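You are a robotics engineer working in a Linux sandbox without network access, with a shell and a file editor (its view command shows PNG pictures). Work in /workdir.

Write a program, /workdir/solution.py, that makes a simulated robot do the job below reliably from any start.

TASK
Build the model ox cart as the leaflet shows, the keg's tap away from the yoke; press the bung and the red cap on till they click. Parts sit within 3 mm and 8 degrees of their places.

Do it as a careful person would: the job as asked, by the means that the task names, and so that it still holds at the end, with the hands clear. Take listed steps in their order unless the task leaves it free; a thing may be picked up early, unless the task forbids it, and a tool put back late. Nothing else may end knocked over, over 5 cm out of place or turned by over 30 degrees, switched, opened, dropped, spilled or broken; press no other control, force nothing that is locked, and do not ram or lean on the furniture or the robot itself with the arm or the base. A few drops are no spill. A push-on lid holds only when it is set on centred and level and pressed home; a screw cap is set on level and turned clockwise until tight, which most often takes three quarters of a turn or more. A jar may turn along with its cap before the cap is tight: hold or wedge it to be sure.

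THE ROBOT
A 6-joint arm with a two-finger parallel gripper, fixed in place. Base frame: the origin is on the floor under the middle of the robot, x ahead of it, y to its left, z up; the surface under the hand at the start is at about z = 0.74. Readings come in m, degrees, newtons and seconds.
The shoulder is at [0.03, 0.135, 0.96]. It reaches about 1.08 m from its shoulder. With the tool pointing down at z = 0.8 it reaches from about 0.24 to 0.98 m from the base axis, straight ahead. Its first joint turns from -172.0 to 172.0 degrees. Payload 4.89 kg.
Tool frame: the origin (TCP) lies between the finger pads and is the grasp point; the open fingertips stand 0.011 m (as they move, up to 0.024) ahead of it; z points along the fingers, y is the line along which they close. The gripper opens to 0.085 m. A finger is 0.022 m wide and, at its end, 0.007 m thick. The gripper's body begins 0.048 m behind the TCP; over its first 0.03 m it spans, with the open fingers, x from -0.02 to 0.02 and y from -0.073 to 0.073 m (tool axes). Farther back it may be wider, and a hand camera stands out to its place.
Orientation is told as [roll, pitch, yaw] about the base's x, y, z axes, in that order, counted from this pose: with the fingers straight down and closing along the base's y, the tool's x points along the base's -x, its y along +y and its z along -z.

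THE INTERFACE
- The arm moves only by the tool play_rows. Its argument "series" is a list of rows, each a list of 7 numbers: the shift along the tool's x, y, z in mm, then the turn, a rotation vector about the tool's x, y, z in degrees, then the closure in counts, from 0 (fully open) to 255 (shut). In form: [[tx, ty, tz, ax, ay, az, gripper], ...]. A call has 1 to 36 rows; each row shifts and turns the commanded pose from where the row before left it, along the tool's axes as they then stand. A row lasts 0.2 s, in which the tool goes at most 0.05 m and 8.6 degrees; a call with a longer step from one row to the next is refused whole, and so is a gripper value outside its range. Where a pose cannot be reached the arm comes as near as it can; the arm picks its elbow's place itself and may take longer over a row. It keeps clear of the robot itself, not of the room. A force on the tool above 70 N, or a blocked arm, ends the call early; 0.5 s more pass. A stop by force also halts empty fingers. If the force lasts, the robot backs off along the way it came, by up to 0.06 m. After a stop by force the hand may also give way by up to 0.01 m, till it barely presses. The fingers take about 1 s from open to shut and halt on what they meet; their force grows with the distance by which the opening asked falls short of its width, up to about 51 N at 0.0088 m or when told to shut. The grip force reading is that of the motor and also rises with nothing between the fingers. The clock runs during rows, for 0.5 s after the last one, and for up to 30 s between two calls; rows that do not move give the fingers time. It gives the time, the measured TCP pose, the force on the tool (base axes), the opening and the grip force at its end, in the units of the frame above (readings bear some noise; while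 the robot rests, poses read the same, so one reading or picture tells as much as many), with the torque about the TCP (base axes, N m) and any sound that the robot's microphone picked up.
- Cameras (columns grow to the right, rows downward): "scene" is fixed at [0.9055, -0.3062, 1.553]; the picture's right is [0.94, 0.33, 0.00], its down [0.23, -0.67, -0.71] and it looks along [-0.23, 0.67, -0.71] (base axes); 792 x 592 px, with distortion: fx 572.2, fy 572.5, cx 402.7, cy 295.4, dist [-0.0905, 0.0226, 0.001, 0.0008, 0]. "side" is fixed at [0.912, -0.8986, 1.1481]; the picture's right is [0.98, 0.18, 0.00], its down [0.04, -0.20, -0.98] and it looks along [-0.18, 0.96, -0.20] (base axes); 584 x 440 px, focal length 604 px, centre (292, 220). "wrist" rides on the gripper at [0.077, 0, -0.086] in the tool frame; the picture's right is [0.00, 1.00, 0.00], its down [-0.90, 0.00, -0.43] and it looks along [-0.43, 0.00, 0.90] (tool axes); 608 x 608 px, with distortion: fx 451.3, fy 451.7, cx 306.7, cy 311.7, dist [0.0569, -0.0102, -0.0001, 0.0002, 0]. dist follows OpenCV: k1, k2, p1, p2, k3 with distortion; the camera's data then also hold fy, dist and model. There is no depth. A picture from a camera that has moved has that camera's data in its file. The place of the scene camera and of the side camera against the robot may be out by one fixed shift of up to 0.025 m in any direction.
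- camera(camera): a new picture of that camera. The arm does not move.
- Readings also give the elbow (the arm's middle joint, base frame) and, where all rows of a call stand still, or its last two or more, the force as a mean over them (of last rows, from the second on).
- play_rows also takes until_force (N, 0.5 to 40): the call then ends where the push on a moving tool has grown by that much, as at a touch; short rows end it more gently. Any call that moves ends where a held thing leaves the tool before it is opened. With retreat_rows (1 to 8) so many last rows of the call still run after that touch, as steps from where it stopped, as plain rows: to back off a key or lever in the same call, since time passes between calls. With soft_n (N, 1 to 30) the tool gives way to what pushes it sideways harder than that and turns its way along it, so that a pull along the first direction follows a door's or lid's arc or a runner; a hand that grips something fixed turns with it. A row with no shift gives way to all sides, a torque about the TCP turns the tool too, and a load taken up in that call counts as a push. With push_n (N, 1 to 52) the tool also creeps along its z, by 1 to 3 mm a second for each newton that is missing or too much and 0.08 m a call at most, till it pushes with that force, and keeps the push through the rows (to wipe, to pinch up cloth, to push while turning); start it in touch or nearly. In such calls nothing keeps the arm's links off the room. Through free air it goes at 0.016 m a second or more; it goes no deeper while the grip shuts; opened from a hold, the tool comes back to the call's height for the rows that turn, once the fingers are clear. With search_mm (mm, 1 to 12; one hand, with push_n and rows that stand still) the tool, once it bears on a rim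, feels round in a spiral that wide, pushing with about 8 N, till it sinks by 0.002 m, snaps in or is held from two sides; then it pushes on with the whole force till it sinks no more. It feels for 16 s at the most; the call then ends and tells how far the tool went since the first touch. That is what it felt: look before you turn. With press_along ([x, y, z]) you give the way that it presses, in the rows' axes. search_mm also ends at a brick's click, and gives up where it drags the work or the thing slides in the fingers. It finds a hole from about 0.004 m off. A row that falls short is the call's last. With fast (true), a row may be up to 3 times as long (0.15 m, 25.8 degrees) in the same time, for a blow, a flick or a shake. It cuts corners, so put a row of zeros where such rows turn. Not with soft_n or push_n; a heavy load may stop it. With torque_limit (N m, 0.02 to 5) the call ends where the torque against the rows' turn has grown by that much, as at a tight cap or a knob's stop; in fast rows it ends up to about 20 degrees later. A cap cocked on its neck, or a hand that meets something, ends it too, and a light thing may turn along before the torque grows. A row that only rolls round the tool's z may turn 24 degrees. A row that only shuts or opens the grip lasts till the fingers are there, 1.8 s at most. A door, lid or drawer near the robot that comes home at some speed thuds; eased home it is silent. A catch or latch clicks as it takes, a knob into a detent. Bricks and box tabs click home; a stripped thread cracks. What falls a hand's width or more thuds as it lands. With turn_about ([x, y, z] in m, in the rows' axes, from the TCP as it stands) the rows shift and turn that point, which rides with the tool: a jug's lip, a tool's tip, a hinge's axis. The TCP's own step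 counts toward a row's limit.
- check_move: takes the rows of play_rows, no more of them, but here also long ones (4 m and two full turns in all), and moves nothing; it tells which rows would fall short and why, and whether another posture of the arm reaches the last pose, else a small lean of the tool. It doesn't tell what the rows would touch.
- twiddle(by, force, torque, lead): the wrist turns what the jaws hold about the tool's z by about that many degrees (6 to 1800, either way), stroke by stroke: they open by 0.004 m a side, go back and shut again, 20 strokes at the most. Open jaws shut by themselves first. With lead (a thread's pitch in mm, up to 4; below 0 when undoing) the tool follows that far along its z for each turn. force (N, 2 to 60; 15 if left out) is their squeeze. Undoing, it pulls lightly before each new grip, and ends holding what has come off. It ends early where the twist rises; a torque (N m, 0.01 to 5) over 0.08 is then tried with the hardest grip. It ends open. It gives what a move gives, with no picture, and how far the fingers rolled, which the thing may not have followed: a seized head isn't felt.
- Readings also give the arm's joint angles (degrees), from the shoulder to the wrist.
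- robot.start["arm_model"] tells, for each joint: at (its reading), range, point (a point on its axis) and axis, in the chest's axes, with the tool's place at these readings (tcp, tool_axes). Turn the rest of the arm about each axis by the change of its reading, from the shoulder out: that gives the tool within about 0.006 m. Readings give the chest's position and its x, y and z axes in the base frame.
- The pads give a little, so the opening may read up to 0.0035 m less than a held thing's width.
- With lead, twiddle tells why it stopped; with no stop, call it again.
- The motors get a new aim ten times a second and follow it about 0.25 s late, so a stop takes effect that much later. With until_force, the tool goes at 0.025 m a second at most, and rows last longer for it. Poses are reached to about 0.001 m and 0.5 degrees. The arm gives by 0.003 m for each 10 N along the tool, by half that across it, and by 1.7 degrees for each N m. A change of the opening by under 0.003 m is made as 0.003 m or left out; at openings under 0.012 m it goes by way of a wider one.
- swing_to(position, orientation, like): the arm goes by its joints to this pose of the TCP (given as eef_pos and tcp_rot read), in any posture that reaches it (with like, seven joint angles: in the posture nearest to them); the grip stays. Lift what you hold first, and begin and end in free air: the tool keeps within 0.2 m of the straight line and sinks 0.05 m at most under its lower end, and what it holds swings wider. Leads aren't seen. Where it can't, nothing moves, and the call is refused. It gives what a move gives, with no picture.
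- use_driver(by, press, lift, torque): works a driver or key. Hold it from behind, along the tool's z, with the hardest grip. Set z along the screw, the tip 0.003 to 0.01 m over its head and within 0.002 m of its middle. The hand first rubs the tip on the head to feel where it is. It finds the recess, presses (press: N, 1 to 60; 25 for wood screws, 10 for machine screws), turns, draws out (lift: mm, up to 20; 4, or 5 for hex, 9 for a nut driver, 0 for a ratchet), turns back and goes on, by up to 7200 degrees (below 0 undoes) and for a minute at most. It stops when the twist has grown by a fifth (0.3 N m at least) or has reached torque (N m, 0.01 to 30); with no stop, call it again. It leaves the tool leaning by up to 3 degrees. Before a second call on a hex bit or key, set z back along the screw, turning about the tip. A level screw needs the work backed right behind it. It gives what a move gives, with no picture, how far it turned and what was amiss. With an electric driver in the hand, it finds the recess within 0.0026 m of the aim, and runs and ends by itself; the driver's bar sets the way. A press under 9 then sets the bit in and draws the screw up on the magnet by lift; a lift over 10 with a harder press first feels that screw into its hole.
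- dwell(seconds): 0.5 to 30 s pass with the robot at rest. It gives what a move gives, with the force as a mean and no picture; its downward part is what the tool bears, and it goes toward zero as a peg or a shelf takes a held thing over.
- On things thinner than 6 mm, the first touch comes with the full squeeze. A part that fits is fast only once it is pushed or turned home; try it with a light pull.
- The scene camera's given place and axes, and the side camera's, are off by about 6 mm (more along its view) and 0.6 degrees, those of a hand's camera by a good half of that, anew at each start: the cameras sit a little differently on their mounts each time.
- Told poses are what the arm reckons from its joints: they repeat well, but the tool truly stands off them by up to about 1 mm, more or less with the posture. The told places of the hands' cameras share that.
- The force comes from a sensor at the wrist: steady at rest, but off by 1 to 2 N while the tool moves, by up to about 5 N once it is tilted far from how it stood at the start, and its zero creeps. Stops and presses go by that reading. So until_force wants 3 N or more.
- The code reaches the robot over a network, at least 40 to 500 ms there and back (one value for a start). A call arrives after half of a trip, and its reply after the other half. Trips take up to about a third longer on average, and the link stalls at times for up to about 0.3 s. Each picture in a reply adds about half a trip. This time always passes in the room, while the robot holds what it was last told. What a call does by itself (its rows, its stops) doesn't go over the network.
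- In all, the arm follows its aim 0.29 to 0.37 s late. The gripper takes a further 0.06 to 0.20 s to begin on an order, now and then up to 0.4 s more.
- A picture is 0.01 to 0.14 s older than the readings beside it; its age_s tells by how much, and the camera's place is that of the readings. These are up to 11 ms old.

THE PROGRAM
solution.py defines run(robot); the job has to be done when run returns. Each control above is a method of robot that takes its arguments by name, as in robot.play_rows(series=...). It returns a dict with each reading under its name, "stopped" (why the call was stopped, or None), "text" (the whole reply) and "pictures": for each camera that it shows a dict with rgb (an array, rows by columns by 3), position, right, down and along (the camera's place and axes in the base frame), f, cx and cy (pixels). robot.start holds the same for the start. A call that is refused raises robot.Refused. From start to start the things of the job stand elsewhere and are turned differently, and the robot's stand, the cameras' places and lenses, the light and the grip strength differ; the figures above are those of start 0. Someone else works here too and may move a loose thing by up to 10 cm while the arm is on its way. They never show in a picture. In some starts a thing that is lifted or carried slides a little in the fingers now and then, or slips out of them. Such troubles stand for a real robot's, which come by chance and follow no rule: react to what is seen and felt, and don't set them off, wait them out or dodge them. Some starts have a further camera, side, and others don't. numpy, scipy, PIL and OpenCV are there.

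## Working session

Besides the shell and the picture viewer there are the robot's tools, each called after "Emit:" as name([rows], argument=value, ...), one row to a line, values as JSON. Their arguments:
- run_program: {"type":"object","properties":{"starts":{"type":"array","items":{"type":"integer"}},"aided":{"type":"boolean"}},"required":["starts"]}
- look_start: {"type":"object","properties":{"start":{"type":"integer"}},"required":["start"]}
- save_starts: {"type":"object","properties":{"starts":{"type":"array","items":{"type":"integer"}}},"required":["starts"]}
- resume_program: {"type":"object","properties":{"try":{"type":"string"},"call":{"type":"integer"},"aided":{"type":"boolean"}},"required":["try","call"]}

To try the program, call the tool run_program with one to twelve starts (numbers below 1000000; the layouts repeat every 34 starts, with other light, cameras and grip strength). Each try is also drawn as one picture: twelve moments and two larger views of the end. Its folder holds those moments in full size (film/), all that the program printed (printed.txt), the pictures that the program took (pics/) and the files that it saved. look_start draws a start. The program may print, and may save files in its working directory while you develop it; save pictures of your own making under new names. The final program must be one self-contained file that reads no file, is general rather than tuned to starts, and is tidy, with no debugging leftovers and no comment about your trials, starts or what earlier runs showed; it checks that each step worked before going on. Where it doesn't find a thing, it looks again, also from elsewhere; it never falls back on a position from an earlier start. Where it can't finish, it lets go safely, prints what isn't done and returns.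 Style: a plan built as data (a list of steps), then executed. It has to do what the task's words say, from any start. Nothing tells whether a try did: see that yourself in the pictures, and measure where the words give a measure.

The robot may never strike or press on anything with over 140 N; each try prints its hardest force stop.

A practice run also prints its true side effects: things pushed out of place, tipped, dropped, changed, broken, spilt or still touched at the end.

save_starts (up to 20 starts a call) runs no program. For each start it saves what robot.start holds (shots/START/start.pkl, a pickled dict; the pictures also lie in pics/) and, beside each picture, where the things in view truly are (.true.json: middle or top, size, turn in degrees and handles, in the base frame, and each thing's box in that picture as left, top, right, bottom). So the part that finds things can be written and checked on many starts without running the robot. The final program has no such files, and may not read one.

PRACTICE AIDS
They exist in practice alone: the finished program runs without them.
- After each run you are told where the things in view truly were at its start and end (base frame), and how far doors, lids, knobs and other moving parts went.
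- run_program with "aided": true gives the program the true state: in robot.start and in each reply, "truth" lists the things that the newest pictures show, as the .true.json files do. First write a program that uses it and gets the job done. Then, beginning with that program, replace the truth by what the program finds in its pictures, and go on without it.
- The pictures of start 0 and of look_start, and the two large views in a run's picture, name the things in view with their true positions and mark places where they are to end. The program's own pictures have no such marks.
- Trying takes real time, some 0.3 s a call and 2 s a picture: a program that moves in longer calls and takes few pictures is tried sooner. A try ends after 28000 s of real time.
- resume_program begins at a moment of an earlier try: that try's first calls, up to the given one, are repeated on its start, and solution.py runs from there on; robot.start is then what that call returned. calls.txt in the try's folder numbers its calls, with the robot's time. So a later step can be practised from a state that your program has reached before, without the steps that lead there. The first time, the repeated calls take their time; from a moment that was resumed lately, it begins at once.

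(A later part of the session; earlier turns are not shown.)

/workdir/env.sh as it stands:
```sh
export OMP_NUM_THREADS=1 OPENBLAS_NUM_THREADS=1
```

Emit:
run_program(starts=[0,1,2,3,9,16,17,21,24,29], aided=true)

```text
start 0: the program ran to its end; ended at 2462 s after 1223 calls; force stops 0; side effects: ox bung on the floor; picture: runs/013_start0/film.png
truly, at the start (base frame, m): cart frame middle [0.685, 0.431, 0.803], turned -47.0 degrees; cart wheel middle [0.401, 0.529, 0.805], turned -50.0 degrees; cart wheel middle [0.46, 0.578, 0.805], turned -50.0 degrees; linchpin middle [0.665, 0.67, 0.746], turned -2.0 degrees; stake middle [0.447, 0.756, 0.799], turned -45.0 degrees; stake middle [0.482, 0.721, 0.799], turned -45.0 degrees; stake middle [0.517, 0.685, 0.799], turned -45.0 degrees; stake middle [0.411, 0.721, 0.799], turned -45.0 degrees; stake middle [0.446, 0.685, 0.799], turned -45.0 degrees; stake middle [0.482, 0.65, 0.799], turned -45.0 degrees; keg saddle middle [0.655, 0.23, 0.756], turned -5.0 degrees; keg saddle middle [0.525, 0.278, 0.756], turned -94.0 degrees; little keg middle [0.888, 0.209, 0.786], turned -90.0 degrees; yoke middle [0.975, 0.157, 0.788], turned -46.0 degrees; bung middle [1.036, 0.118, 0.749], turned -93.0 degrees; yoke cap middle [0.837, 0.069, 0.75], turned 47.0 degrees
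truly, at the end (base frame, m): cart frame middle [0.686, 0.432, 0.803], turned -47.0 degrees; cart wheel middle [0.607, 0.419, 0.817], turned -47.0 degrees; linchpin middle [0.589, 0.402, 0.825], turned 118.0 degrees; cart wheel middle [0.704, 0.511, 0.817], turned -47.0 degrees; linchpin middle [0.723, 0.528, 0.825], turned -80.0 degrees; stake middle [0.447, 0.756, 0.799], turned -45.0 degrees; stake middle [0.482, 0.721, 0.799], turned -45.0 degrees; stake middle [0.517, 0.685, 0.799], turned -45.0 degrees; stake middle [0.411, 0.721, 0.799], turned -45.0 degrees; stake middle [0.446, 0.685, 0.799], turned -45.0 degrees; stake middle [0.482, 0.65, 0.799], turned -45.0 degrees; keg saddle middle [0.675, 0.445, 0.849], turned 133.0 degrees; keg saddle middle [0.637, 0.486, 0.849], turned -47.0 degrees; little keg middle [0.647, 0.475, 0.88], turned -47.0 degrees; yoke middle [0.975, 0.157, 0.788], turned -46.0 degrees; bung middle [0.032, 0.346, 0.012], turned 84.0 degrees
fit bung: a bung is not to be seen
fit bung: a bung is not to be seen
fit bung: a bung is not to be seen
fit bung: a bung is not to be seen
fit bung: a bung is not to be seen
fit bung: a bung is not to be seen
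fit bung: a bung is not to be seen
fit bung: a bung is not to be seen
fit bung: a bung is not to be seen
fit bung: a bung is not to be seen
Not done: fit bung, press bung, check cart, fit stake, fit stake, fit stake, fit stake, fit stake, fit stake, fit yoke, fit cap, press cap, check cart

start 1: the program ran to its end; ended at 1140 s after 455 calls; force stops 0; side effects: none; picture: runs/013_start1/film.png
truly, at the start (base frame, m): cart frame middle [0.504, 0.378, 0.803], turned 44.0 degrees; cart wheel middle [0.262, 0.492, 0.805], turned -63.0 degrees; linchpin middle [0.184, 0.772, 0.746], turned -164.0 degrees; cart wheel middle [0.33, 0.526, 0.805], turned -63.0 degrees; linchpin middle [0.184, 0.685, 0.746], turned 114.0 degrees; stake middle [0.376, 0.716, 0.799], turned -14.0 degrees; stake middle [0.424, 0.703, 0.799], turned -14.0 degrees; stake middle [0.473, 0.691, 0.799], turned -14.0 degrees; stake middle [0.364, 0.667, 0.799], turned -14.0 degrees; stake middle [0.412, 0.655, 0.799], turned -14.0 degrees; stake middle [0.461, 0.643, 0.799], turned -14.0 degrees; keg saddle middle [0.611, 0.549, 0.756], turned 76.0 degrees; keg saddle middle [0.535, 0.178, 0.756], turned -150.0 degrees; little keg middle [0.762, 0.27, 0.787], turned -45.0 degrees; yoke middle [0.831, 0.131, 0.788], turned -45.0 degrees; bung middle [0.807, 0.037, 0.749], turned 115.0 degrees
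truly, at the end (base frame, m): cart frame middle [0.504, 0.378, 0.803], turned 44.0 degrees; cart wheel middle [0.519, 0.299, 0.817], turned -136.0 degrees; linchpin middle [0.535, 0.281, 0.825], turned -120.0 degrees; cart wheel middle [0.424, 0.395, 0.817], turned -135.0 degrees; linchpin middle [0.407, 0.412, 0.825], turned 44.0 degrees; stake middle [0.488, 0.421, 0.875], turned 60.0 degrees; stake middle [0.546, 0.363, 0.875], turned 93.0 degrees; stake middle [0.5, 0.317, 0.875], turned 134.0 degrees; stake middle [0.442, 0.376, 0.875], turned 134.0 degrees; stake middle [0.397, 0.332, 0.875], turned 12.0 degrees; stake middle [0.454, 0.273, 0.875], turned 44.0 degrees; keg saddle middle [0.491, 0.367, 0.849], turned -136.0 degrees; keg saddle middle [0.451, 0.328, 0.849], turned 44.0 degrees; little keg middle [0.463, 0.339, 0.88], turned 44.0 degrees; yoke middle [0.6, 0.473, 0.84], turned 44.0 degrees; bung middle [0.472, 0.347, 0.913], turned 151.0 degrees
fit pin: the pin is not where it was
check cart: the keg is out of place
The ox cart is built.

start 2: the program ran to its end; ended at 1026 s after 419 calls; force stops 0; side effects: none; picture: runs/013_start2/film.png
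truly, at the start (base frame, m): cart frame middle [0.516, 0.515, 0.803], turned -46.0 degrees; cart wheel middle [0.197, 0.618, 0.805], turned -83.0 degrees; linchpin middle [0.445, 0.821, 0.746], turned -28.0 degrees; cart wheel middle [0.272, 0.628, 0.805], turned -83.0 degrees; linchpin middle [0.159, 0.722, 0.746], turned -2.0 degrees; stake middle [0.285, 0.853, 0.799], turned -44.0 degrees; stake middle [0.321, 0.818, 0.799], turned -44.0 degrees; stake middle [0.357, 0.784, 0.799], turned -44.0 degrees; stake middle [0.25, 0.817, 0.799], turned -44.0 degrees; stake middle [0.286, 0.782, 0.799], turned -44.0 degrees; stake middle [0.322, 0.748, 0.799], turned -44.0 degrees; keg saddle middle [0.758, 0.459, 0.756], turned -10.0 degrees; keg saddle middle [0.794, 0.337, 0.756], turned -123.0 degrees; little keg middle [0.56, 0.23, 0.781], turned -142.0 degrees; yoke middle [0.75, 0.103, 0.788], turned -63.0 degrees; bung middle [0.913, 0.215, 0.749], turned 86.0 degrees
truly, at the end (base frame, m): cart frame middle [0.517, 0.515, 0.803], turned -46.0 degrees; cart wheel middle [0.437, 0.5, 0.817], turned 134.0 degrees; cart wheel middle [0.534, 0.595, 0.817], turned 134.0 degrees; linchpin middle [0.42, 0.483, 0.825], turned 129.0 degrees; stake middle [0.559, 0.53, 0.875], turned -30.0 degrees; stake middle [0.514, 0.576, 0.875], turned 44.0 degrees; stake middle [0.471, 0.622, 0.875], turned -46.0 degrees; stake middle [0.501, 0.473, 0.875], turned -31.0 degrees; stake middle [0.456, 0.519, 0.875], turned 44.0 degrees; stake middle [0.412, 0.564, 0.875], turned -46.0 degrees; keg saddle middle [0.466, 0.568, 0.849], turned 134.0 degrees; keg saddle middle [0.505, 0.527, 0.849], turned -46.0 degrees; little keg middle [0.479, 0.555, 0.88], turned -46.0 degrees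; yoke middle [0.611, 0.418, 0.84], turned -46.0 degrees; bung middle [0.487, 0.547, 0.913], turned -151.0 degrees; yoke cap middle [0.611, 0.418, 0.868], turned 34.0 degrees
fit bung: the bung is not where it was
The ox cart is built.

start 3: the program ran to its end; ended at 1374 s after 512 calls; force stops 0; side effects: none; picture: runs/013_start3/film.png
truly, at the start (base frame, m): cart frame middle [0.485, 0.555, 0.803], turned -134.0 degrees; cart wheel middle [0.221, 0.608, 0.805], turned -38.0 degrees; linchpin middle [0.109, 0.723, 0.746], turned -27.0 degrees; cart wheel middle [0.268, 0.668, 0.805], turned -38.0 degrees; linchpin middle [0.35, 0.937, 0.746], turned 83.0 degrees; stake middle [0.294, 0.878, 0.799], turned -44.0 degrees; stake middle [0.33, 0.844, 0.799], turned -44.0 degrees; stake middle [0.366, 0.809, 0.799], turned -44.0 degrees; stake middle [0.26, 0.842, 0.799], turned -44.0 degrees; stake middle [0.296, 0.808, 0.799], turned -44.0 degrees; stake middle [0.332, 0.773, 0.799], turned -44.0 degrees; keg saddle middle [0.553, 0.262, 0.756], turned 173.0 degrees; keg saddle middle [0.819, 0.148, 0.756], turned -67.0 degrees; little keg middle [0.705, 0.206, 0.768], turned 158.0 degrees; yoke middle [0.831, 0.272, 0.788], turned -45.0 degrees; bung middle [0.793, 0.479, 0.749], turned -18.0 degrees
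truly, at the end (base frame, m): cart frame middle [0.485, 0.555, 0.803], turned -134.0 degrees; cart wheel middle [0.468, 0.634, 0.817], turned -134.0 degrees; linchpin middle [0.45, 0.652, 0.825], turned 44.0 degrees; cart wheel middle [0.565, 0.541, 0.817], turned -133.0 degrees; linchpin middle [0.582, 0.525, 0.825], turned 29.0 degrees; stake middle [0.501, 0.514, 0.875], turned 76.0 degrees; stake middle [0.545, 0.559, 0.875], turned -44.0 degrees; stake middle [0.53, 0.662, 0.875], turned -122.0 degrees; stake middle [0.441, 0.57, 0.875], turned -89.0 degrees; stake middle [0.486, 0.616, 0.875], turned -44.0 degrees; stake middle [0.589, 0.605, 0.875], turned -119.0 degrees; keg saddle middle [0.536, 0.609, 0.849], turned -134.0 degrees; keg saddle middle [0.497, 0.568, 0.849], turned -134.0 degrees; little keg middle [0.524, 0.597, 0.88], turned -134.0 degrees; yoke middle [0.391, 0.457, 0.84], turned 46.0 degrees; bung middle [0.516, 0.589, 0.913], turned -88.0 degrees
fit pin: the pin is not where it was
check cart: the keg is out of place
fit yoke: the arm was stopped on its way
The ox cart is built.

start 9: the program ran to its end; ended at 1294 s after 511 calls; force stops 0; side effects: none; picture: runs/013_start9/film.png
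truly, at the start (base frame, m): cart frame middle [0.487, 0.462, 0.803], turned -47.0 degrees; cart wheel middle [0.174, 0.586, 0.805], turned -67.0 degrees; cart wheel middle [0.244, 0.616, 0.805], turned -67.0 degrees; linchpin middle [0.365, 0.806, 0.746], turned -4.0 degrees; stake middle [0.289, 0.798, 0.799], turned -50.0 degrees; stake middle [0.322, 0.76, 0.799], turned -50.0 degrees; stake middle [0.354, 0.722, 0.799], turned -50.0 degrees; stake middle [0.251, 0.766, 0.799], turned -50.0 degrees; stake middle [0.284, 0.728, 0.799], turned -50.0 degrees; stake middle [0.316, 0.69, 0.799], turned -50.0 degrees; keg saddle middle [0.555, 0.156, 0.756], turned -104.0 degrees; keg saddle middle [0.513, 0.237, 0.756], turned 44.0 degrees; little keg middle [0.824, 0.415, 0.768], turned 136.0 degrees; yoke middle [0.795, 0.166, 0.788], turned -45.0 degrees; bung middle [0.83, 0.318, 0.749], turned 81.0 degrees; yoke cap middle [0.61, 0.305, 0.75], turned -173.0 degrees
truly, at the end (base frame, m): cart frame middle [0.488, 0.462, 0.803], turned -47.0 degrees; cart wheel middle [0.408, 0.449, 0.817], turned -47.0 degrees; linchpin middle [0.391, 0.432, 0.825], turned 165.0 degrees; cart wheel middle [0.506, 0.541, 0.817], turned -47.0 degrees; linchpin middle [0.524, 0.557, 0.825], turned -19.0 degrees; stake middle [0.531, 0.477, 0.875], turned -32.0 degrees; stake middle [0.487, 0.523, 0.875], turned 44.0 degrees; stake middle [0.443, 0.57, 0.875], turned -16.0 degrees; stake middle [0.471, 0.421, 0.875], turned -31.0 degrees; stake middle [0.427, 0.467, 0.875], turned 43.0 degrees; stake middle [0.383, 0.514, 0.875], turned -31.0 degrees; keg saddle middle [0.477, 0.475, 0.849], turned -47.0 degrees; keg saddle middle [0.438, 0.515, 0.849], turned 133.0 degrees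; little keg middle [0.449, 0.505, 0.88], turned -47.0 degrees; yoke middle [0.58, 0.364, 0.84], turned -47.0 degrees; bung middle [0.458, 0.496, 0.913], turned 115.0 degrees
fit pin: the fingers did not get hold of the pin
fit keg: the arm was stopped on its way
fit bung: the fingers did not get hold of the bung
check cart: the keg is out of place
The ox cart is built.

start 16: the program ran to its end; ended at 997 s after 418 calls; force stops 0; side effects: none; picture: runs/013_start16/film.png
truly, at the start (base frame, m): cart frame middle [0.562, 0.384, 0.803], turned -36.0 degrees; cart wheel middle [0.291, 0.496, 0.805], turned -48.0 degrees; linchpin middle [0.257, 0.384, 0.746], turned -157.0 degrees; cart wheel middle [0.347, 0.547, 0.805], turned -48.0 degrees; linchpin middle [0.511, 0.628, 0.746], turned 43.0 degrees; stake middle [0.363, 0.752, 0.799], turned -58.0 degrees; stake middle [0.39, 0.71, 0.799], turned -58.0 degrees; stake middle [0.416, 0.667, 0.799], turned -58.0 degrees; stake middle [0.321, 0.726, 0.799], turned -58.0 degrees; stake middle [0.347, 0.683, 0.799], turned -58.0 degrees; stake middle [0.374, 0.641, 0.799], turned -58.0 degrees; keg saddle middle [0.853, -0.021, 0.747], turned 57.0 degrees; keg saddle middle [0.39, 0.312, 0.756], turned -98.0 degrees; little keg middle [0.796, 0.278, 0.786], turned -124.0 degrees; yoke middle [0.907, 0.098, 0.788], turned -33.0 degrees; bung middle [0.66, 0.097, 0.749], turned 19.0 degrees
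truly, at the end (base frame, m): cart frame middle [0.562, 0.384, 0.803], turned -36.0 degrees; cart wheel middle [0.486, 0.357, 0.817], turned -36.0 degrees; linchpin middle [0.472, 0.336, 0.825], turned 166.0 degrees; cart wheel middle [0.566, 0.464, 0.817], turned 144.0 degrees; stake middle [0.602, 0.406, 0.875], turned -22.0 degrees; stake middle [0.55, 0.444, 0.875], turned 53.0 degrees; stake middle [0.499, 0.482, 0.875], turned -21.0 degrees; stake middle [0.553, 0.34, 0.875], turned -21.0 degrees; stake middle [0.501, 0.377, 0.875], turned 54.0 degrees; stake middle [0.451, 0.416, 0.875], turned -21.0 degrees; keg saddle middle [0.549, 0.394, 0.849], turned 144.0 degrees; keg saddle middle [0.503, 0.427, 0.849], turned -36.0 degrees; little keg middle [0.517, 0.418, 0.88], turned -36.0 degrees; yoke middle [0.671, 0.304, 0.84], turned -37.0 degrees; bung middle [0.526, 0.411, 0.913], turned 41.0 degrees; yoke cap middle [0.671, 0.304, 0.868], turned 43.0 degrees
The ox cart is built.

start 17: the program ran to its end; ended at 1483 s after 621 calls; force stops 0; side effects: none; picture: runs/013_start17/film.png
truly, at the start (base frame, m): cart frame middle [0.566, 0.51, 0.803], turned 137.0 degrees; cart wheel middle [0.243, 0.511, 0.805], turned -45.0 degrees; linchpin middle [0.426, 0.421, 0.746], turned -88.0 degrees; cart wheel middle [0.297, 0.564, 0.805], turned -45.0 degrees; linchpin middle [0.422, 0.783, 0.746], turned -114.0 degrees; stake middle [0.294, 0.83, 0.799], turned -59.0 degrees; stake middle [0.319, 0.787, 0.799], turned -59.0 degrees; stake middle [0.345, 0.745, 0.799], turned -59.0 degrees; stake middle [0.251, 0.805, 0.799], turned -59.0 degrees; stake middle [0.276, 0.762, 0.799], turned -59.0 degrees; stake middle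 [0.302, 0.719, 0.799], turned -59.0 degrees; keg saddle middle [0.877, 0.346, 0.756], turned -31.0 degrees; keg saddle middle [0.779, 0.428, 0.756], turned 54.0 degrees; little keg middle [0.762, 0.341, 0.787], turned -45.0 degrees; yoke middle [0.831, 0.202, 0.788], turned -45.0 degrees; bung middle [0.693, 0.153, 0.749], turned -103.0 degrees
truly, at the end (base frame, m): cart frame middle [0.566, 0.514, 0.803], turned 137.0 degrees; cart wheel middle [0.646, 0.533, 0.817], turned -43.0 degrees; linchpin middle [0.536, 0.417, 0.825], turned 161.0 degrees; cart wheel middle [0.551, 0.433, 0.817], turned 137.0 degrees; linchpin middle [0.663, 0.55, 0.825], turned -123.0 degrees; stake middle [0.581, 0.557, 0.875], turned 167.0 degrees; stake middle [0.627, 0.513, 0.875], turned 15.0 degrees; stake middle [0.674, 0.469, 0.875], turned 152.0 degrees; stake middle [0.524, 0.498, 0.875], turned 151.0 degrees; stake middle [0.571, 0.453, 0.875], turned 15.0 degrees; stake middle [0.616, 0.409, 0.875], turned -145.0 degrees; keg saddle middle [0.579, 0.503, 0.849], turned 137.0 degrees; keg saddle middle [0.619, 0.464, 0.849], turned 137.0 degrees; little keg middle [0.608, 0.476, 0.88], turned 137.0 degrees; yoke middle [0.468, 0.607, 0.84], turned 137.0 degrees; bung middle [0.599, 0.484, 0.913], turned -44.0 degrees
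fit wheel: the frame is not where it was
fit stake: the stake does not go in
fit stake: the stake does not go in
fit yoke: the arm was stopped on its way
The ox cart is built.

start 21: the program ran to its end; ended at 1142 s after 455 calls; force stops 0; side effects: none; picture: runs/013_start21/film.png
truly, at the start (base frame, m): cart frame middle [0.663, 0.481, 0.803], turned -43.0 degrees; cart wheel middle [0.333, 0.516, 0.805], turned -52.0 degrees; linchpin middle [0.295, 0.662, 0.746], turned -8.0 degrees; cart wheel middle [0.392, 0.563, 0.805], turned -52.0 degrees; linchpin middle [0.391, 0.709, 0.746], turned 53.0 degrees; stake middle [0.495, 0.833, 0.799], turned -50.0 degrees; stake middle [0.527, 0.795, 0.799], turned -50.0 degrees; stake middle [0.559, 0.756, 0.799], turned -50.0 degrees; stake middle [0.456, 0.801, 0.799], turned -50.0 degrees; stake middle [0.488, 0.762, 0.799], turned -50.0 degrees; stake middle [0.52, 0.724, 0.799], turned -50.0 degrees; keg saddle middle [0.473, 0.339, 0.756], turned -5.0 degrees; keg saddle middle [0.571, 0.301, 0.756], turned 35.0 degrees; little keg middle [0.763, 0.317, 0.769], turned -137.0 degrees; yoke middle [0.869, 0.083, 0.788], turned -52.0 degrees; bung middle [0.631, 0.239, 0.749], turned 51.0 degrees
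truly, at the end (base frame, m): cart frame middle [0.663, 0.481, 0.803], turned -43.0 degrees; cart wheel middle [0.584, 0.463, 0.817], turned 137.0 degrees; linchpin middle [0.567, 0.445, 0.825], turned 149.0 degrees; cart wheel middle [0.676, 0.561, 0.817], turned 137.0 degrees; linchpin middle [0.692, 0.579, 0.825], turned -58.0 degrees; stake middle [0.705, 0.499, 0.875], turned -118.0 degrees; stake middle [0.658, 0.542, 0.875], turned -118.0 degrees; stake middle [0.611, 0.585, 0.875], turned 62.0 degrees; stake middle [0.648, 0.438, 0.875], turned -163.0 degrees; stake middle [0.602, 0.482, 0.875], turned 47.0 degrees; stake middle [0.556, 0.525, 0.875], turned -28.0 degrees; keg saddle middle [0.65, 0.493, 0.849], turned 137.0 degrees; keg saddle middle [0.609, 0.531, 0.849], turned -43.0 degrees; little keg middle [0.621, 0.519, 0.88], turned -43.0 degrees; yoke middle [0.761, 0.389, 0.84], turned -43.0 degrees; bung middle [0.63, 0.511, 0.913], turned -122.0 degrees
The ox cart is built.

start 24: the program ran to its end; ended at 1179 s after 466 calls; force stops 0; side effects: none; picture: runs/013_start24/film.png
truly, at the start (base frame, m): cart frame middle [0.668, 0.431, 0.803], turned -50.0 degrees; cart wheel middle [0.344, 0.486, 0.805], turned -44.0 degrees; linchpin middle [0.472, 0.601, 0.746], turned -63.0 degrees; cart wheel middle [0.397, 0.541, 0.805], turned -44.0 degrees; linchpin middle [0.301, 0.696, 0.746], turned 106.0 degrees; stake middle [0.484, 0.833, 0.799], turned -63.0 degrees; stake middle [0.507, 0.788, 0.799], turned -63.0 degrees; stake middle [0.53, 0.744, 0.799], turned -63.0 degrees; stake middle [0.44, 0.81, 0.799], turned -63.0 degrees; stake middle [0.462, 0.765, 0.799], turned -63.0 degrees; stake middle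 [0.485, 0.721, 0.799], turned -63.0 degrees; keg saddle middle [0.742, 0.197, 0.756], turned 158.0 degrees; keg saddle middle [0.742, 0.117, 0.756], turned 38.0 degrees; little keg middle [0.936, 0.319, 0.788], turned 117.0 degrees; yoke middle [1.006, 0.158, 0.788], turned -49.0 degrees; bung middle [0.806, 0.508, 0.749], turned -56.0 degrees
truly, at the end (base frame, m): cart frame middle [0.668, 0.431, 0.803], turned -50.0 degrees; cart wheel middle [0.587, 0.422, 0.817], turned -50.0 degrees; linchpin middle [0.708, 0.524, 0.825], turned -94.0 degrees; cart wheel middle [0.69, 0.509, 0.817], turned -50.0 degrees; linchpin middle [0.569, 0.405, 0.825], turned 130.0 degrees; stake middle [0.712, 0.443, 0.875], turned -50.0 degrees; stake middle [0.67, 0.491, 0.875], turned 146.0 degrees; stake middle [0.629, 0.541, 0.875], turned -33.0 degrees; stake middle [0.649, 0.391, 0.875], turned -49.0 degrees; stake middle [0.607, 0.439, 0.875], turned 41.0 degrees; stake middle [0.566, 0.488, 0.875], turned -48.0 degrees; keg saddle middle [0.621, 0.487, 0.849], turned 130.0 degrees; keg saddle middle [0.657, 0.444, 0.849], turned -50.0 degrees; little keg middle [0.632, 0.475, 0.88], turned -50.0 degrees; yoke middle [0.755, 0.327, 0.84], turned -49.0 degrees; bung middle [0.639, 0.466, 0.913], turned -122.0 degrees
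press bung: the bung did not click
check cart: the keg is out of place
The ox cart is built.

start 29: the program ran to its end; ended at 1690 s after 739 calls; force stops 0; side effects: none; picture: runs/013_start29/film.png
truly, at the start (base frame, m): cart frame middle [0.562, 0.379, 0.803], turned -45.0 degrees; cart wheel middle [0.282, 0.466, 0.805], turned -36.0 degrees; linchpin middle [0.245, 0.408, 0.746], turned 79.0 degrees; cart wheel middle [0.326, 0.528, 0.805], turned -36.0 degrees; linchpin middle [0.413, 0.307, 0.746], turned 152.0 degrees; stake middle [0.464, 0.783, 0.799], turned -71.0 degrees; stake middle [0.48, 0.735, 0.799], turned -71.0 degrees; stake middle [0.496, 0.688, 0.799], turned -71.0 degrees; stake middle [0.417, 0.767, 0.799], turned -71.0 degrees; stake middle [0.433, 0.719, 0.799], turned -71.0 degrees; stake middle [0.449, 0.672, 0.799], turned -71.0 degrees; keg saddle middle [0.676, 0.521, 0.756], turned 78.0 degrees; keg saddle middle [0.541, 0.122, 0.756], turned -110.0 degrees; little keg middle [0.75, 0.067, 0.784], turned -134.0 degrees; yoke middle [0.866, 0.096, 0.788], turned -45.0 degrees; bung middle [0.739, 0.294, 0.749], turned -177.0 degrees
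truly, at the end (base frame, m): cart frame middle [0.562, 0.379, 0.803], turned -45.0 degrees; cart wheel middle [0.483, 0.364, 0.817], turned -45.0 degrees; linchpin middle [0.466, 0.346, 0.825], turned 150.0 degrees; cart wheel middle [0.578, 0.459, 0.817], turned -45.0 degrees; linchpin middle [0.595, 0.476, 0.825], turned 0.0 degrees; stake middle [0.464, 0.783, 0.799], turned -71.0 degrees; stake middle [0.48, 0.735, 0.799], turned -71.0 degrees; stake middle [0.496, 0.688, 0.799], turned -71.0 degrees; stake middle [0.417, 0.767, 0.799], turned -71.0 degrees; stake middle [0.433, 0.719, 0.799], turned -71.0 degrees; stake middle [0.449, 0.672, 0.799], turned -71.0 degrees; keg saddle middle [0.511, 0.431, 0.849], turned -45.0 degrees; keg saddle middle [0.551, 0.391, 0.849], turned 135.0 degrees; little keg middle [0.524, 0.419, 0.88], turned -45.0 degrees; yoke middle [0.866, 0.096, 0.788], turned -45.0 degrees; bung middle [0.502, 0.383, 0.852], turned -75.0 degrees
fit bung: a bung is not to be seen
fit bung: the hand can't get at the bung
fit bung: a bung is not to be seen
fit bung: a bung is not to be seen
fit bung: the hand can't get at the bung
fit bung: the hand can't get at the bung
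fit bung: the hand can't get at the bung
fit bung: the hand can't get at the bung
fit bung: the hand can't get at the bung
fit bung: a bung is not to be seen
Not done: fit bung, press bung, check cart, fit stake, fit stake, fit stake, fit stake, fit stake, fit stake, fit yoke, fit cap, press cap, check cart
```

```bash
cd /workdir && . ./env.sh && ls && wc -l src/*.py && python score.py 13
```

```text
build.py
dev.py
e1.py
ed.py
env.sh
exp1.py
exp2.py
exp_common.py
fake.py
fit_frame.py
fit_joint.py
fit_pad.py
fit_parts.py
gt.py
gt2.py
lg.sh
log.txt
mem.py
mv.py
pics
runs
rv.py
score.py
shapefit.py
sheet.py
shots
solution.py
src
src_v1
src_v2
start0
t1.py
t10.py
t11.py
t12.py
t13.py
t14.py
t15.py
t16.py
t17.py
t18.py
t19.py
t2.py
t20.py
t21.py
t22.py
t23.py
t24.py
t25.py
t26.py
t27.py
t28.py
t29.py
t3.py
t4.py
t5.py
t6.py
t7.py
t8.py
t9.py
truth.py
v
   151 src/a_geo.py
   204 src/b_shape.py
   217 src/c_models.py
   179 src/d_view.py
   231 src/e_find.py
   170 src/f_arm.py
   175 src/g_grasp.py
   287 src/h_scene.py
   366 src/i_job.py
    80 src/z_dev.py
  2060 total
013_start0 wheel2:1.2/90 linchpin1:1.0/5 stake6:302.3/0 saddle2:1.3/0 keg1:1.5/0 yoke1:269.0/0 bung1:1101.9/180 cap1:295.3/0
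013_start1 wheel2:1.5/90 linchpin2:1.0/6 stake6:1.3/0 saddle2:1.3/0 keg1:0.8/0 yoke1:1.0/0 bung1:0.5/0
013_start16 wheel2:1.3/90 linchpin2:1.1/5 stake6:1.2/0 saddle2:0.7/0 keg1:0.8/0 yoke1:0.6/0 bung1:0.3/0
013_start17 wheel2:2.3/90 linchpin2:1.2/5 stake6:1.0/0 saddle2:1.0/0 keg1:1.4/0 yoke1:0.6/0 bung1:1.0/1
013_start2 wheel2:1.5/90 linchpin2:1.4/5 stake6:1.1/0 saddle2:0.7/0 keg1:1.9/0 yoke1:0.7/0 bung1:1.4/0
013_start21 wheel2:1.1/90 linchpin2:0.8/5 stake6:1.1/0 saddle2:0.7/0 keg1:0.8/0 yoke1:1.2/0 bung1:0.7/0
013_start24 wheel2:1.3/90 linchpin2:1.1/5 stake6:1.1/0 saddle2:0.4/0 keg1:1.0/0 yoke1:1.1/0 bung1:0.7/0
013_start29 wheel2:1.4/90 linchpin2:0.8/6 stake6:311.6/0 saddle2:1.0/0 keg1:2.3/0 yoke1:284.9/0 bung1:72.7/81
013_start3 wheel2:1.2/90 linchpin2:1.5/5 stake6:1.4/0 saddle2:1.5/0 keg1:1.2/0 yoke1:0.9/0 bung1:1.7/0
013_start9 wheel2:1.1/90 linchpin2:0.7/5 stake6:1.1/0 saddle2:0.9/0 keg1:1.6/0 yoke1:1.1/0 bung1:1.5/1
```

```bash
cd /workdir && cat src/i_job.py
```

```text
# ---------------------------------------------------------------- the job

# A part's place is given in its host's frame, and out is the shift from which it comes in.
Step = namedtuple("Step", "action kind host place out", defaults=[None] * 4)

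PLAN = [
    Step("survey", "table"),
    *[Step("fit", "wheel", "frame", lying(Y, at=(-45, 67 * side, 78)), 61 * side * Y) for side in (1, -1)],
    *[Step("fit", "pin", "frame", pose((-45, 91.8 * side, 85.8)), 28 * Z) for side in (1, -1)],
    *[Step("fit", "saddle", "frame", pose((x, 0, 104)), 17 * Z) for x in (-73, -17)],
    Step("fit", "keg", "frame", pose((-45, 0, 140)), 20 * Z),
    Step("fit", "bung", "keg", pose((0, 0, 28.5)), 16 * Z),
    Step("press", "bung"),
    Step("check", "cart"),
    *[Step("fit", "stake", "frame", pose((x, y, 104)), 18 * Z) for x, y in STAKE_HOLES],
    Step("fit", "yoke", "frame", pose((135.4, 0, 104)), 28 * Z),
    Step("fit", "cap", "frame", pose((135.4, 0, 118)), 16 * Z),
    Step("press", "cap"),
    Step("check", "cart"),
]

# How far short of its place a part may be let go: it drops in by itself, or is pressed home afterwards.
SHORT = {"wheel": 2, "pin": 10, "saddle": 4, "keg": 3.5, "bung": 9.5, "stake": 5, "yoke": 5, "cap": 9.5}
PRESSED = [step.kind for step in PLAN if step.action == "press"]
# By how much a host may have moved since it was last seen, along and about the base's axes.
PLAY = {**dict.fromkeys(("frame", *RACKS), (1.5, 1.5, 0.2, 0.1, 0.1, 1)), "keg": (0.7, 0.7, 0.3, 2, 2, 0.7)}
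STAND_OFF, TRIES = 42, 10


def squared(T, pinch):
    """A part's pose in the hand once the pads have centred it and turned it square to them."""
    axis = T[:3, :3] @ pinch.axis
    T = pivoted(T, swing(axis, np.sign(axis[1]) * Y), np.array(pinch.centre, float))
    return shifted(T, -apply(T, pinch.centre)[1] * Y)


def hover(site, stance):
    """The tool pose at which the held part is looked at before it goes to a site."""
    return shifted(stance.tool, site.out + 14 * unit(site.out))


class Builder:
    """Carries out the steps of the plan. For each step that is done, done holds the part that it dealt with."""

    def __init__(self, robot):
        self.scene = Scene(robot)
        self.arm, self.done, self.move, self.shunned = self.scene.arm, {}, None, []

    def host(self, step):
        return self.scene.all(step.host)[0]

    def goal(self, step):
        T = self.host(step).T
        return T @ step.place, T[:3, :3] @ step.out

    def undo(self, part):
        """Counts a part as loose again."""
        self.done, part.host = {number: thing for number, thing in self.done.items() if thing is not part}, None

    # ---- handling one part

    def take(self, part):
        scene, arm, stance, grasp = self.scene, self.arm, self.move.take, self.move.grasp
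        part.T, before = nearest_alike(part.kind, part.T, stance.tool @ inv(grasp.T)), shifted(stance.tool, STAND_OFF * stance.way)
        if scene.room().clearance(before, arm.opening) < 8 or arm.opening < stance.opening:
            arm.open_to(stance.opening)
        scene.travel(before, 40)
        if not scene.refit(part, [scene.look()], (1.5, 1.5, 0.4, 1, 1, 3), scene.bodies(part)):
            if part.host:
                part.host.doubted = True
            part.doubted = True
            raise Setback(f"the {part.kind} is not where it was")
        tool = part.T @ grasp.T
        arm.open_to(stance.opening)
        arm.line(shifted(tool, STAND_OFF * stance.way))
        stopped = arm.feel(tool, 8) and apart(arm.at, tool)[0] > 2
        part.host, arm.clicked = None, False
        if not stopped:
            arm.shut()
        if stopped or not (8 if grasp.pinch.rough else grasp.pinch.width - 4.5) < arm.opening < grasp.pinch.width + 2:
            arm.open_to(stance.opening)
            arm.line(shifted(tool, STAND_OFF * stance.way))
            self.shunned.append(tool)
            raise Setback(f"the fingers did not get hold of the {part.kind}")
        scene.held, scene.in_hand = part, squared(inv(arm.at) @ part.T, grasp.pinch)
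        if arm.feel(shifted(arm.aim, self.move.origin.out), 40, 4):
            raise Setback(f"the {part.kind} did not come along")

    def holds(self):
        return self.arm.opening > min(self.move.grasp.pinch.width / 2, 8)

    def sight(self, view):
        """Corrects the pose of the held part, which may have slid in the fingers, and tells whether it was seen."""
        scene, shape, pivot = self.scene, self.scene.held.shape, np.array(self.move.grasp.pinch.centre, float)
        others, was = scene.bodies(*scene.family(scene.held)), view.tool @ scene.in_hand
        spread, best = np.array((2, 0.3, 2, 0.7, 5, 0.7)), (-1, None)
        for x, z, tip in sorted(itertools.product((0, -5, 5), (0, -4, 4, 9), (0, -12, 12, -25, 25)), key=np.linalg.norm):
            T = view.tool @ shifted(pivoted(scene.in_hand, turn(Y, tip), pivot), (x, 0, z))
            T = fit(shape, T, [view], stiffness(spread, view.tool[:3, :3]), others, (12, 8, 5, 3, 2), pivot=pivot)
            best = max(best, (agreement(shape, T, [view], others)[0] - np.linalg.norm((x, z, tip / 3)) / 150, T), key=lambda b: b[0])
            if best[0] > 0.62:
                break
        value, T = best
        if value < 0.3:
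            return False
        slide = offset(was, T, pivot)
        if np.linalg.norm(slide[:3]) < 2.2 and np.linalg.norm(slide[3:]) < 5:
            T = fit(shape, T, [view], stiffness(spread / (12, 1, 12, 1, 5, 1), view.tool[:3, :3]), others, (3, 2), was, pivot)
        scene.in_hand = inv(view.tool) @ T
        return True

    def tool_for(self, goal):
        return nearest_alike(self.scene.held.kind, goal, self.arm.aim @ self.scene.in_hand) @ inv(self.scene.in_hand)

    def line_up(self, step):
        """From a picture of the held part and its host: the tool pose that puts the part in its place."""
        scene, view, host, part = self.scene, self.scene.look(), self.host(step), self.scene.held
        if not self.sight(view):
            raise Setback(f"the {part.kind} is not to be seen in the hand")
        if not scene.refit(host, [view], PLAY[host.kind], scene.bodies(host) + [(part.shape, view.tool @ scene.in_hand)], (6, 4, 3, 2)):
            host.doubted = True
            raise Setback(f"the {host.kind} is not where it was")
        tool = self.tool_for(self.goal(step)[0])
        if scene.room().clearance(tool, self.arm.opening) < -1.5:
            raise Setback(f"the {part.kind} has slid too far in the fingers")
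        return tool

    def let_go(self, stance):
        scene, arm, part = self.scene, self.arm, self.scene.held
        scene.move(part, arm.at @ scene.in_hand)
        scene.held = None
        arm.open_to(stance.opening)
        arm.feel(shifted(arm.aim, STAND_OFF * stance.way), 15, 5)

    def slide_in(self, step, tool, force):
        """Slides the held part into its place, and tells how far short of it the part stops."""
        arm, way = self.arm, unit(self.goal(step)[1])
        level = abs(way[2]) < 0.5
        if level:
            # A sideways push would move the light cart sooner than stop the hand, so the entry is checked by eye.
            arm.feel(shifted(tool, 0.65 * self.goal(step)[1]), force, 2)
            tool, before = self.line_up(step), tool
            if apart(tool, before)[0] > 4:
                return np.inf
            arm.aim = arm.at
            tool = shifted(arm.at, (tool - arm.at)[:3, 3] @ way * way)
        arm.feel(tool if level else shifted(tool, -2 * way), force, 2)
        return (arm.at - tool)[:3, 3] @ way

    def insert(self, step):
        scene, arm, stance, out = self.scene, self.arm, self.move.put, self.goal(step)[1]
        scene.travel(hover(self.move.site, stance), 40)
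        for force, aside in ((9, 0), (12, 1.4), (15, -1.4), (20, 0)):
            tool = self.line_up(step)
            away = (tool @ scene.in_hand)[:3, 3] - (tool @ scene.mount)[:3, 3]
            tool = shifted(tool, aside * unit(np.cross(np.cross(out, away), out)))
            arm.line(shifted(tool, out))
            try:
                if self.slide_in(step, tool, force) < SHORT[step.kind] and self.holds():
                    return self.let_go(stance)
            finally:
                if scene.held:
                    arm.feel(shifted(tool, out + 6 * unit(out)), 25, 4)
            if not self.holds():
                raise Setback(f"the {step.kind} slipped out")
        self.shunned.append(tool)
        raise Setback(f"the {step.kind} does not go in")

    def set_down(self, site, stance):
        scene, arm = self.scene, self.arm
        scene.travel(hover(site, stance), 40)
        tool = stance.tool
        if not self.move.grasp.pinch.rough and self.sight(scene.look()):
            if scene.room().clearance(self.tool_for(site.T), arm.opening) > -1:
                tool = self.tool_for(site.T)
        arm.line(shifted(tool, site.out))
        arm.feel(shifted(tool, -2 * unit(site.out)), 7, 2)
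        self.let_go(stance)

    def sits(self, step, part, views):
        """Tells whether the views show a part in its place or, before it is pressed, ready over it."""
        (goal, out), others = self.goal(step), self.scene.bodies(part)
        goal = nearest_alike(part.kind, goal, part.T)
        proud = part.kind in PRESSED and list(self.done.values()).count(part) < 2
        if proud:
            goal = shifted(goal, np.clip((part.T - goal)[:3, 3] @ unit(out), 0, 9) * unit(out))
        spread = (2, 0.5, 0.5, 6, 1, 1) if part.kind == "keg" else (0.4, 0.4, 3, 3, 3, 2)
        trials = [fit(part.shape, T, views, stiffness(spread, goal[:3, :3]), others, (6, 4, 3, 2), goal, 0 * X) for T in (goal, part.T)]
        value, T = max(((merit(part.shape, T, views, others, self.scene.palette), T) for T in trials), key=lambda t: t[0])
        if value > 0.35:
            self.scene.move(part, T)
        far, turned = apart(T, nearest_alike(part.kind, goal, T))
        most_far, most_turned = (4, 25) if proud else (2, 5.5) if part.kind == "keg" else (2.5, 7.5)
        return value > 0.35 and far < most_far and turned < most_turned

    def verify(self, step, part, views):
        """Tells whether a part sits right, looking again from close by if the given views leave a doubt."""
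        scene, host = self.scene, self.host(step)

        def shown(views):
            scene.refit(host, views, PLAY[host.kind], scene.bodies(host), (6, 4, 3, 2))
            return self.sits(step, part, views)

        return shown(views) or shown(scene.inspect(part) or [])

    def recover(self):
        """Empties the hand after a setback: puts a held part down, or notes where it fell."""
        scene, arm, part = self.scene, self.arm, self.scene.held
        arm.play([arm.at] * 3)
        if not part or not self.holds():
            if part:
                scene.held = None
                scene.move(part, pose(arm.at[:3, 3] * (1, 1, 0) + TABLE * Z) @ RESTS[part.kind][0])
            arm.feel(shifted(arm.aim, 15 * Z), 10, 5)
            return
        try:
            self.set_down(self.move.origin, self.move.take)
        except Setback:
            arm.play([arm.at] * 3)
            if self.holds():
                arm.feel(shifted(arm.aim, (TABLE - arm.aim[2, 3]) * Z), 5, 5)
                self.let_go(self.move.take)
            else:
                self.recover()

    # ---- the steps

    def survey(self, number, step):
        self.scene.survey()

    def stops(self, step, part, room):
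        """Sites for a regrasp: on the bare table, and in the empty seats of the racks."""
        scene, kind = self.scene, part.kind
        sites = [Site(room, kind, pose(place, turn(Z, yaw)) @ rest, LIFT, self.shunned)
                 for place in scene.free_places(part, 5 if kind == "keg" else 10)
                 for rest in STEADY_RESTS[kind] for yaw in range(0, 360, 45)]
        for rack, place in SEATS[kind] if kind in ("pin", "bung", "stake") else []:
            seat = step._replace(host=rack, place=place)
            if scene.all(rack) and all(apart(t.T, self.goal(seat)[0])[0] > 15 for t in scene.all(kind)):
                sites.append(Site(room, kind, *self.goal(seat), self.shunned, seat))
        return sites

    def plan_move(self, step, part, bearable):
        """The next move for a part, or None. A part that is in its place already is drawn out the way it came."""
        scene, (T, out) = self.scene, self.goal(step)
        room, off = scene.room(part), (part.T - T)[:3, 3]
        engaged = np.linalg.norm(np.cross(off, unit(out))) < 6 and np.linalg.norm(off) < np.linalg.norm(out)
        lies = shifted(part.T, max(0, TABLE - apply(part.T, part.shape.corners)[:, 2].min()) * Z)
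        for _ in range(6):
            here = Site(room, part.kind, lies, out if engaged else LIFT, self.shunned)
            there = Site(room, part.kind, T, out, self.shunned, step)
            move = shared_grasp(here, there)
            if not move or move.cost > bearable:
                move = first_move([here, *self.stops(step, part, room), there]) or move
            if not move:
                break
            lifted, load = shifted(move.take.tool, here.out), (part.shape, inv(move.grasp.T))
            if not route(scene.room(), self.arm.aim, shifted(move.take.tool, STAND_OFF * move.take.way), move.take.opening):
                self.shunned.append(move.take.tool)
            elif not route(room, lifted, hover(move.site, move.put), move.grasp.pinch.width, load):
                self.shunned.append(move.put.tool)
            else:
                return move

    def fit(self, number, step):
        scene = self.scene
        spares = [t for t in scene.all(step.kind) if t not in self.done.values()]
        spares.sort(key=lambda t: (bool(t.host), np.linalg.norm(t.middle - self.goal(step)[0][:3, 3])))
        for moves in range(6 + len(spares)):
            if not spares:
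                raise Setback(f"the hand can't get at the {step.kind}")
            part = spares[0]
            if not part.host or part.doubted:
                scene.locate(part)
            self.move = self.plan_move(step, part, 13 + 4 * moves)
            if not self.move:
                spares.pop(0)
                continue
            self.take(part)
            target = self.move.site.step
            if not target:
                self.set_down(self.move.site, self.move.put)
                continue
            self.insert(target)
            if self.verify(target, part, [scene.look()]):
                part.host = self.host(target)
                if target is step:
                    return part
        raise Setback(f"the {step.kind} is not in its place")

    def press(self, number, step):
        scene, arm, part, fitting = self.scene, self.arm, self.done[number - 1], PLAN[number - 1]
        room, over = scene.room(part), (fingertip(0) + 8) * Z
        tools = [pose(apply(part.T, part.shape.hi * Z) + over, looking(yaw)) for yaw in range(0, 360, 15)]
        tool = min(tools, key=lambda T: arm.kinematics.strain(T) - min(room.clearance(T, 0), 10) + apart(T, arm.aim)[1] / 100)
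        arm.open_to(40)
        scene.travel(shifted(tool, 20 * Z), 30)
        if not self.verify(fitting, part, [scene.look()]):
            self.undo(part)
            raise Setback(f"the {part.kind} is not where it was")
        home = nearest_alike(part.kind, self.goal(fitting)[0], part.T)
        top = apply(part.T, part.shape.hi * Z)
        lean = (apply(home, (part.shape.hi + (inv(home) @ part.T)[:3, 3]) * Z) - top) * (1, 1, 0)
        tool = pose(top + over + lean / 2, tool[:3, :3])
        scene.travel(shifted(tool, 10 * Z))
        arm.shut()
        arm.feel(shifted(tool, -17 * Z), 4, 2)
        if np.linalg.norm(lean) > 1.5:
            # A part that leans is stood up under a light touch; pressed as it is, it would shove its host aside.
            arm.play([shifted(arm.aim, lean * s) for s in np.linspace(0, 1, 8)], push_n=3)
            arm.aim = arm.at
        for force in (10, 20, 32, 44, 52, 52):
            if not arm.clicked:
                arm.play([arm.aim] * 7, push_n=force)
        arm.aim = arm.at
        arm.line(shifted(arm.at, 60 * Z))
        self.done[number] = part
        if arm.clicked:
            scene.move(part, home)
            return part
        arm.open_to(40)
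        if not self.verify(fitting, part, [scene.look()]):
            del self.done[number]
            raise Setback(f"the {part.kind} did not click")
        return part

    def check(self, number, step):
        """Looks over all that is fitted so far, except the saddles: they are hidden, but the keg shows how they sit."""
        scene, frame = self.scene, self.scene.all("frame")[0]
        views = scene.views_of(frame, 4, 330, (0, 20))
        if not scene.refit(frame, views, PLAY["frame"], scene.bodies(frame)):
            frame.doubted = True
            raise Setback("the frame is not where it was")
        for n, part in sorted(self.done.items()):
            if PLAN[n].action == "fit" and part.kind != "saddle" and not self.verify(PLAN[n], part, views):
                self.undo(part)
                raise Setback(f"the {part.kind} is out of place")

    def build(self):
        """Works through the plan, and returns the numbers of the steps that could not be done."""
        setbacks = [0] * len(PLAN)
        while True:
            left = [n for n in range(len(PLAN)) if n not in self.done]
            if not left or setbacks[left[0]] >= TRIES:
                return left
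            number, step = left[0], PLAN[left[0]]
            try:
                if setbacks[number] % 3 == 2 and self.scene.all("frame"):
                    self.scene.refresh()
                for thing in self.scene.things:
                    if thing.doubted and thing.kind in ("frame", "keg", *RACKS):
                        self.scene.locate(thing)
                self.done[number] = getattr(self, step.action)(number, step)
                self.shunned = []
            except Setback as setback:
                print(f"{step.action} {step.kind}: {setback}")
                setbacks[number] += 1
                with contextlib.suppress(Setback):
                    self.recover()


def run(robot):
    left = Builder(robot).build()
    print("Not done: " + ", ".join(f"{PLAN[n].action} {PLAN[n].kind}" for n in left) if left else "The ox cart is built.")
```

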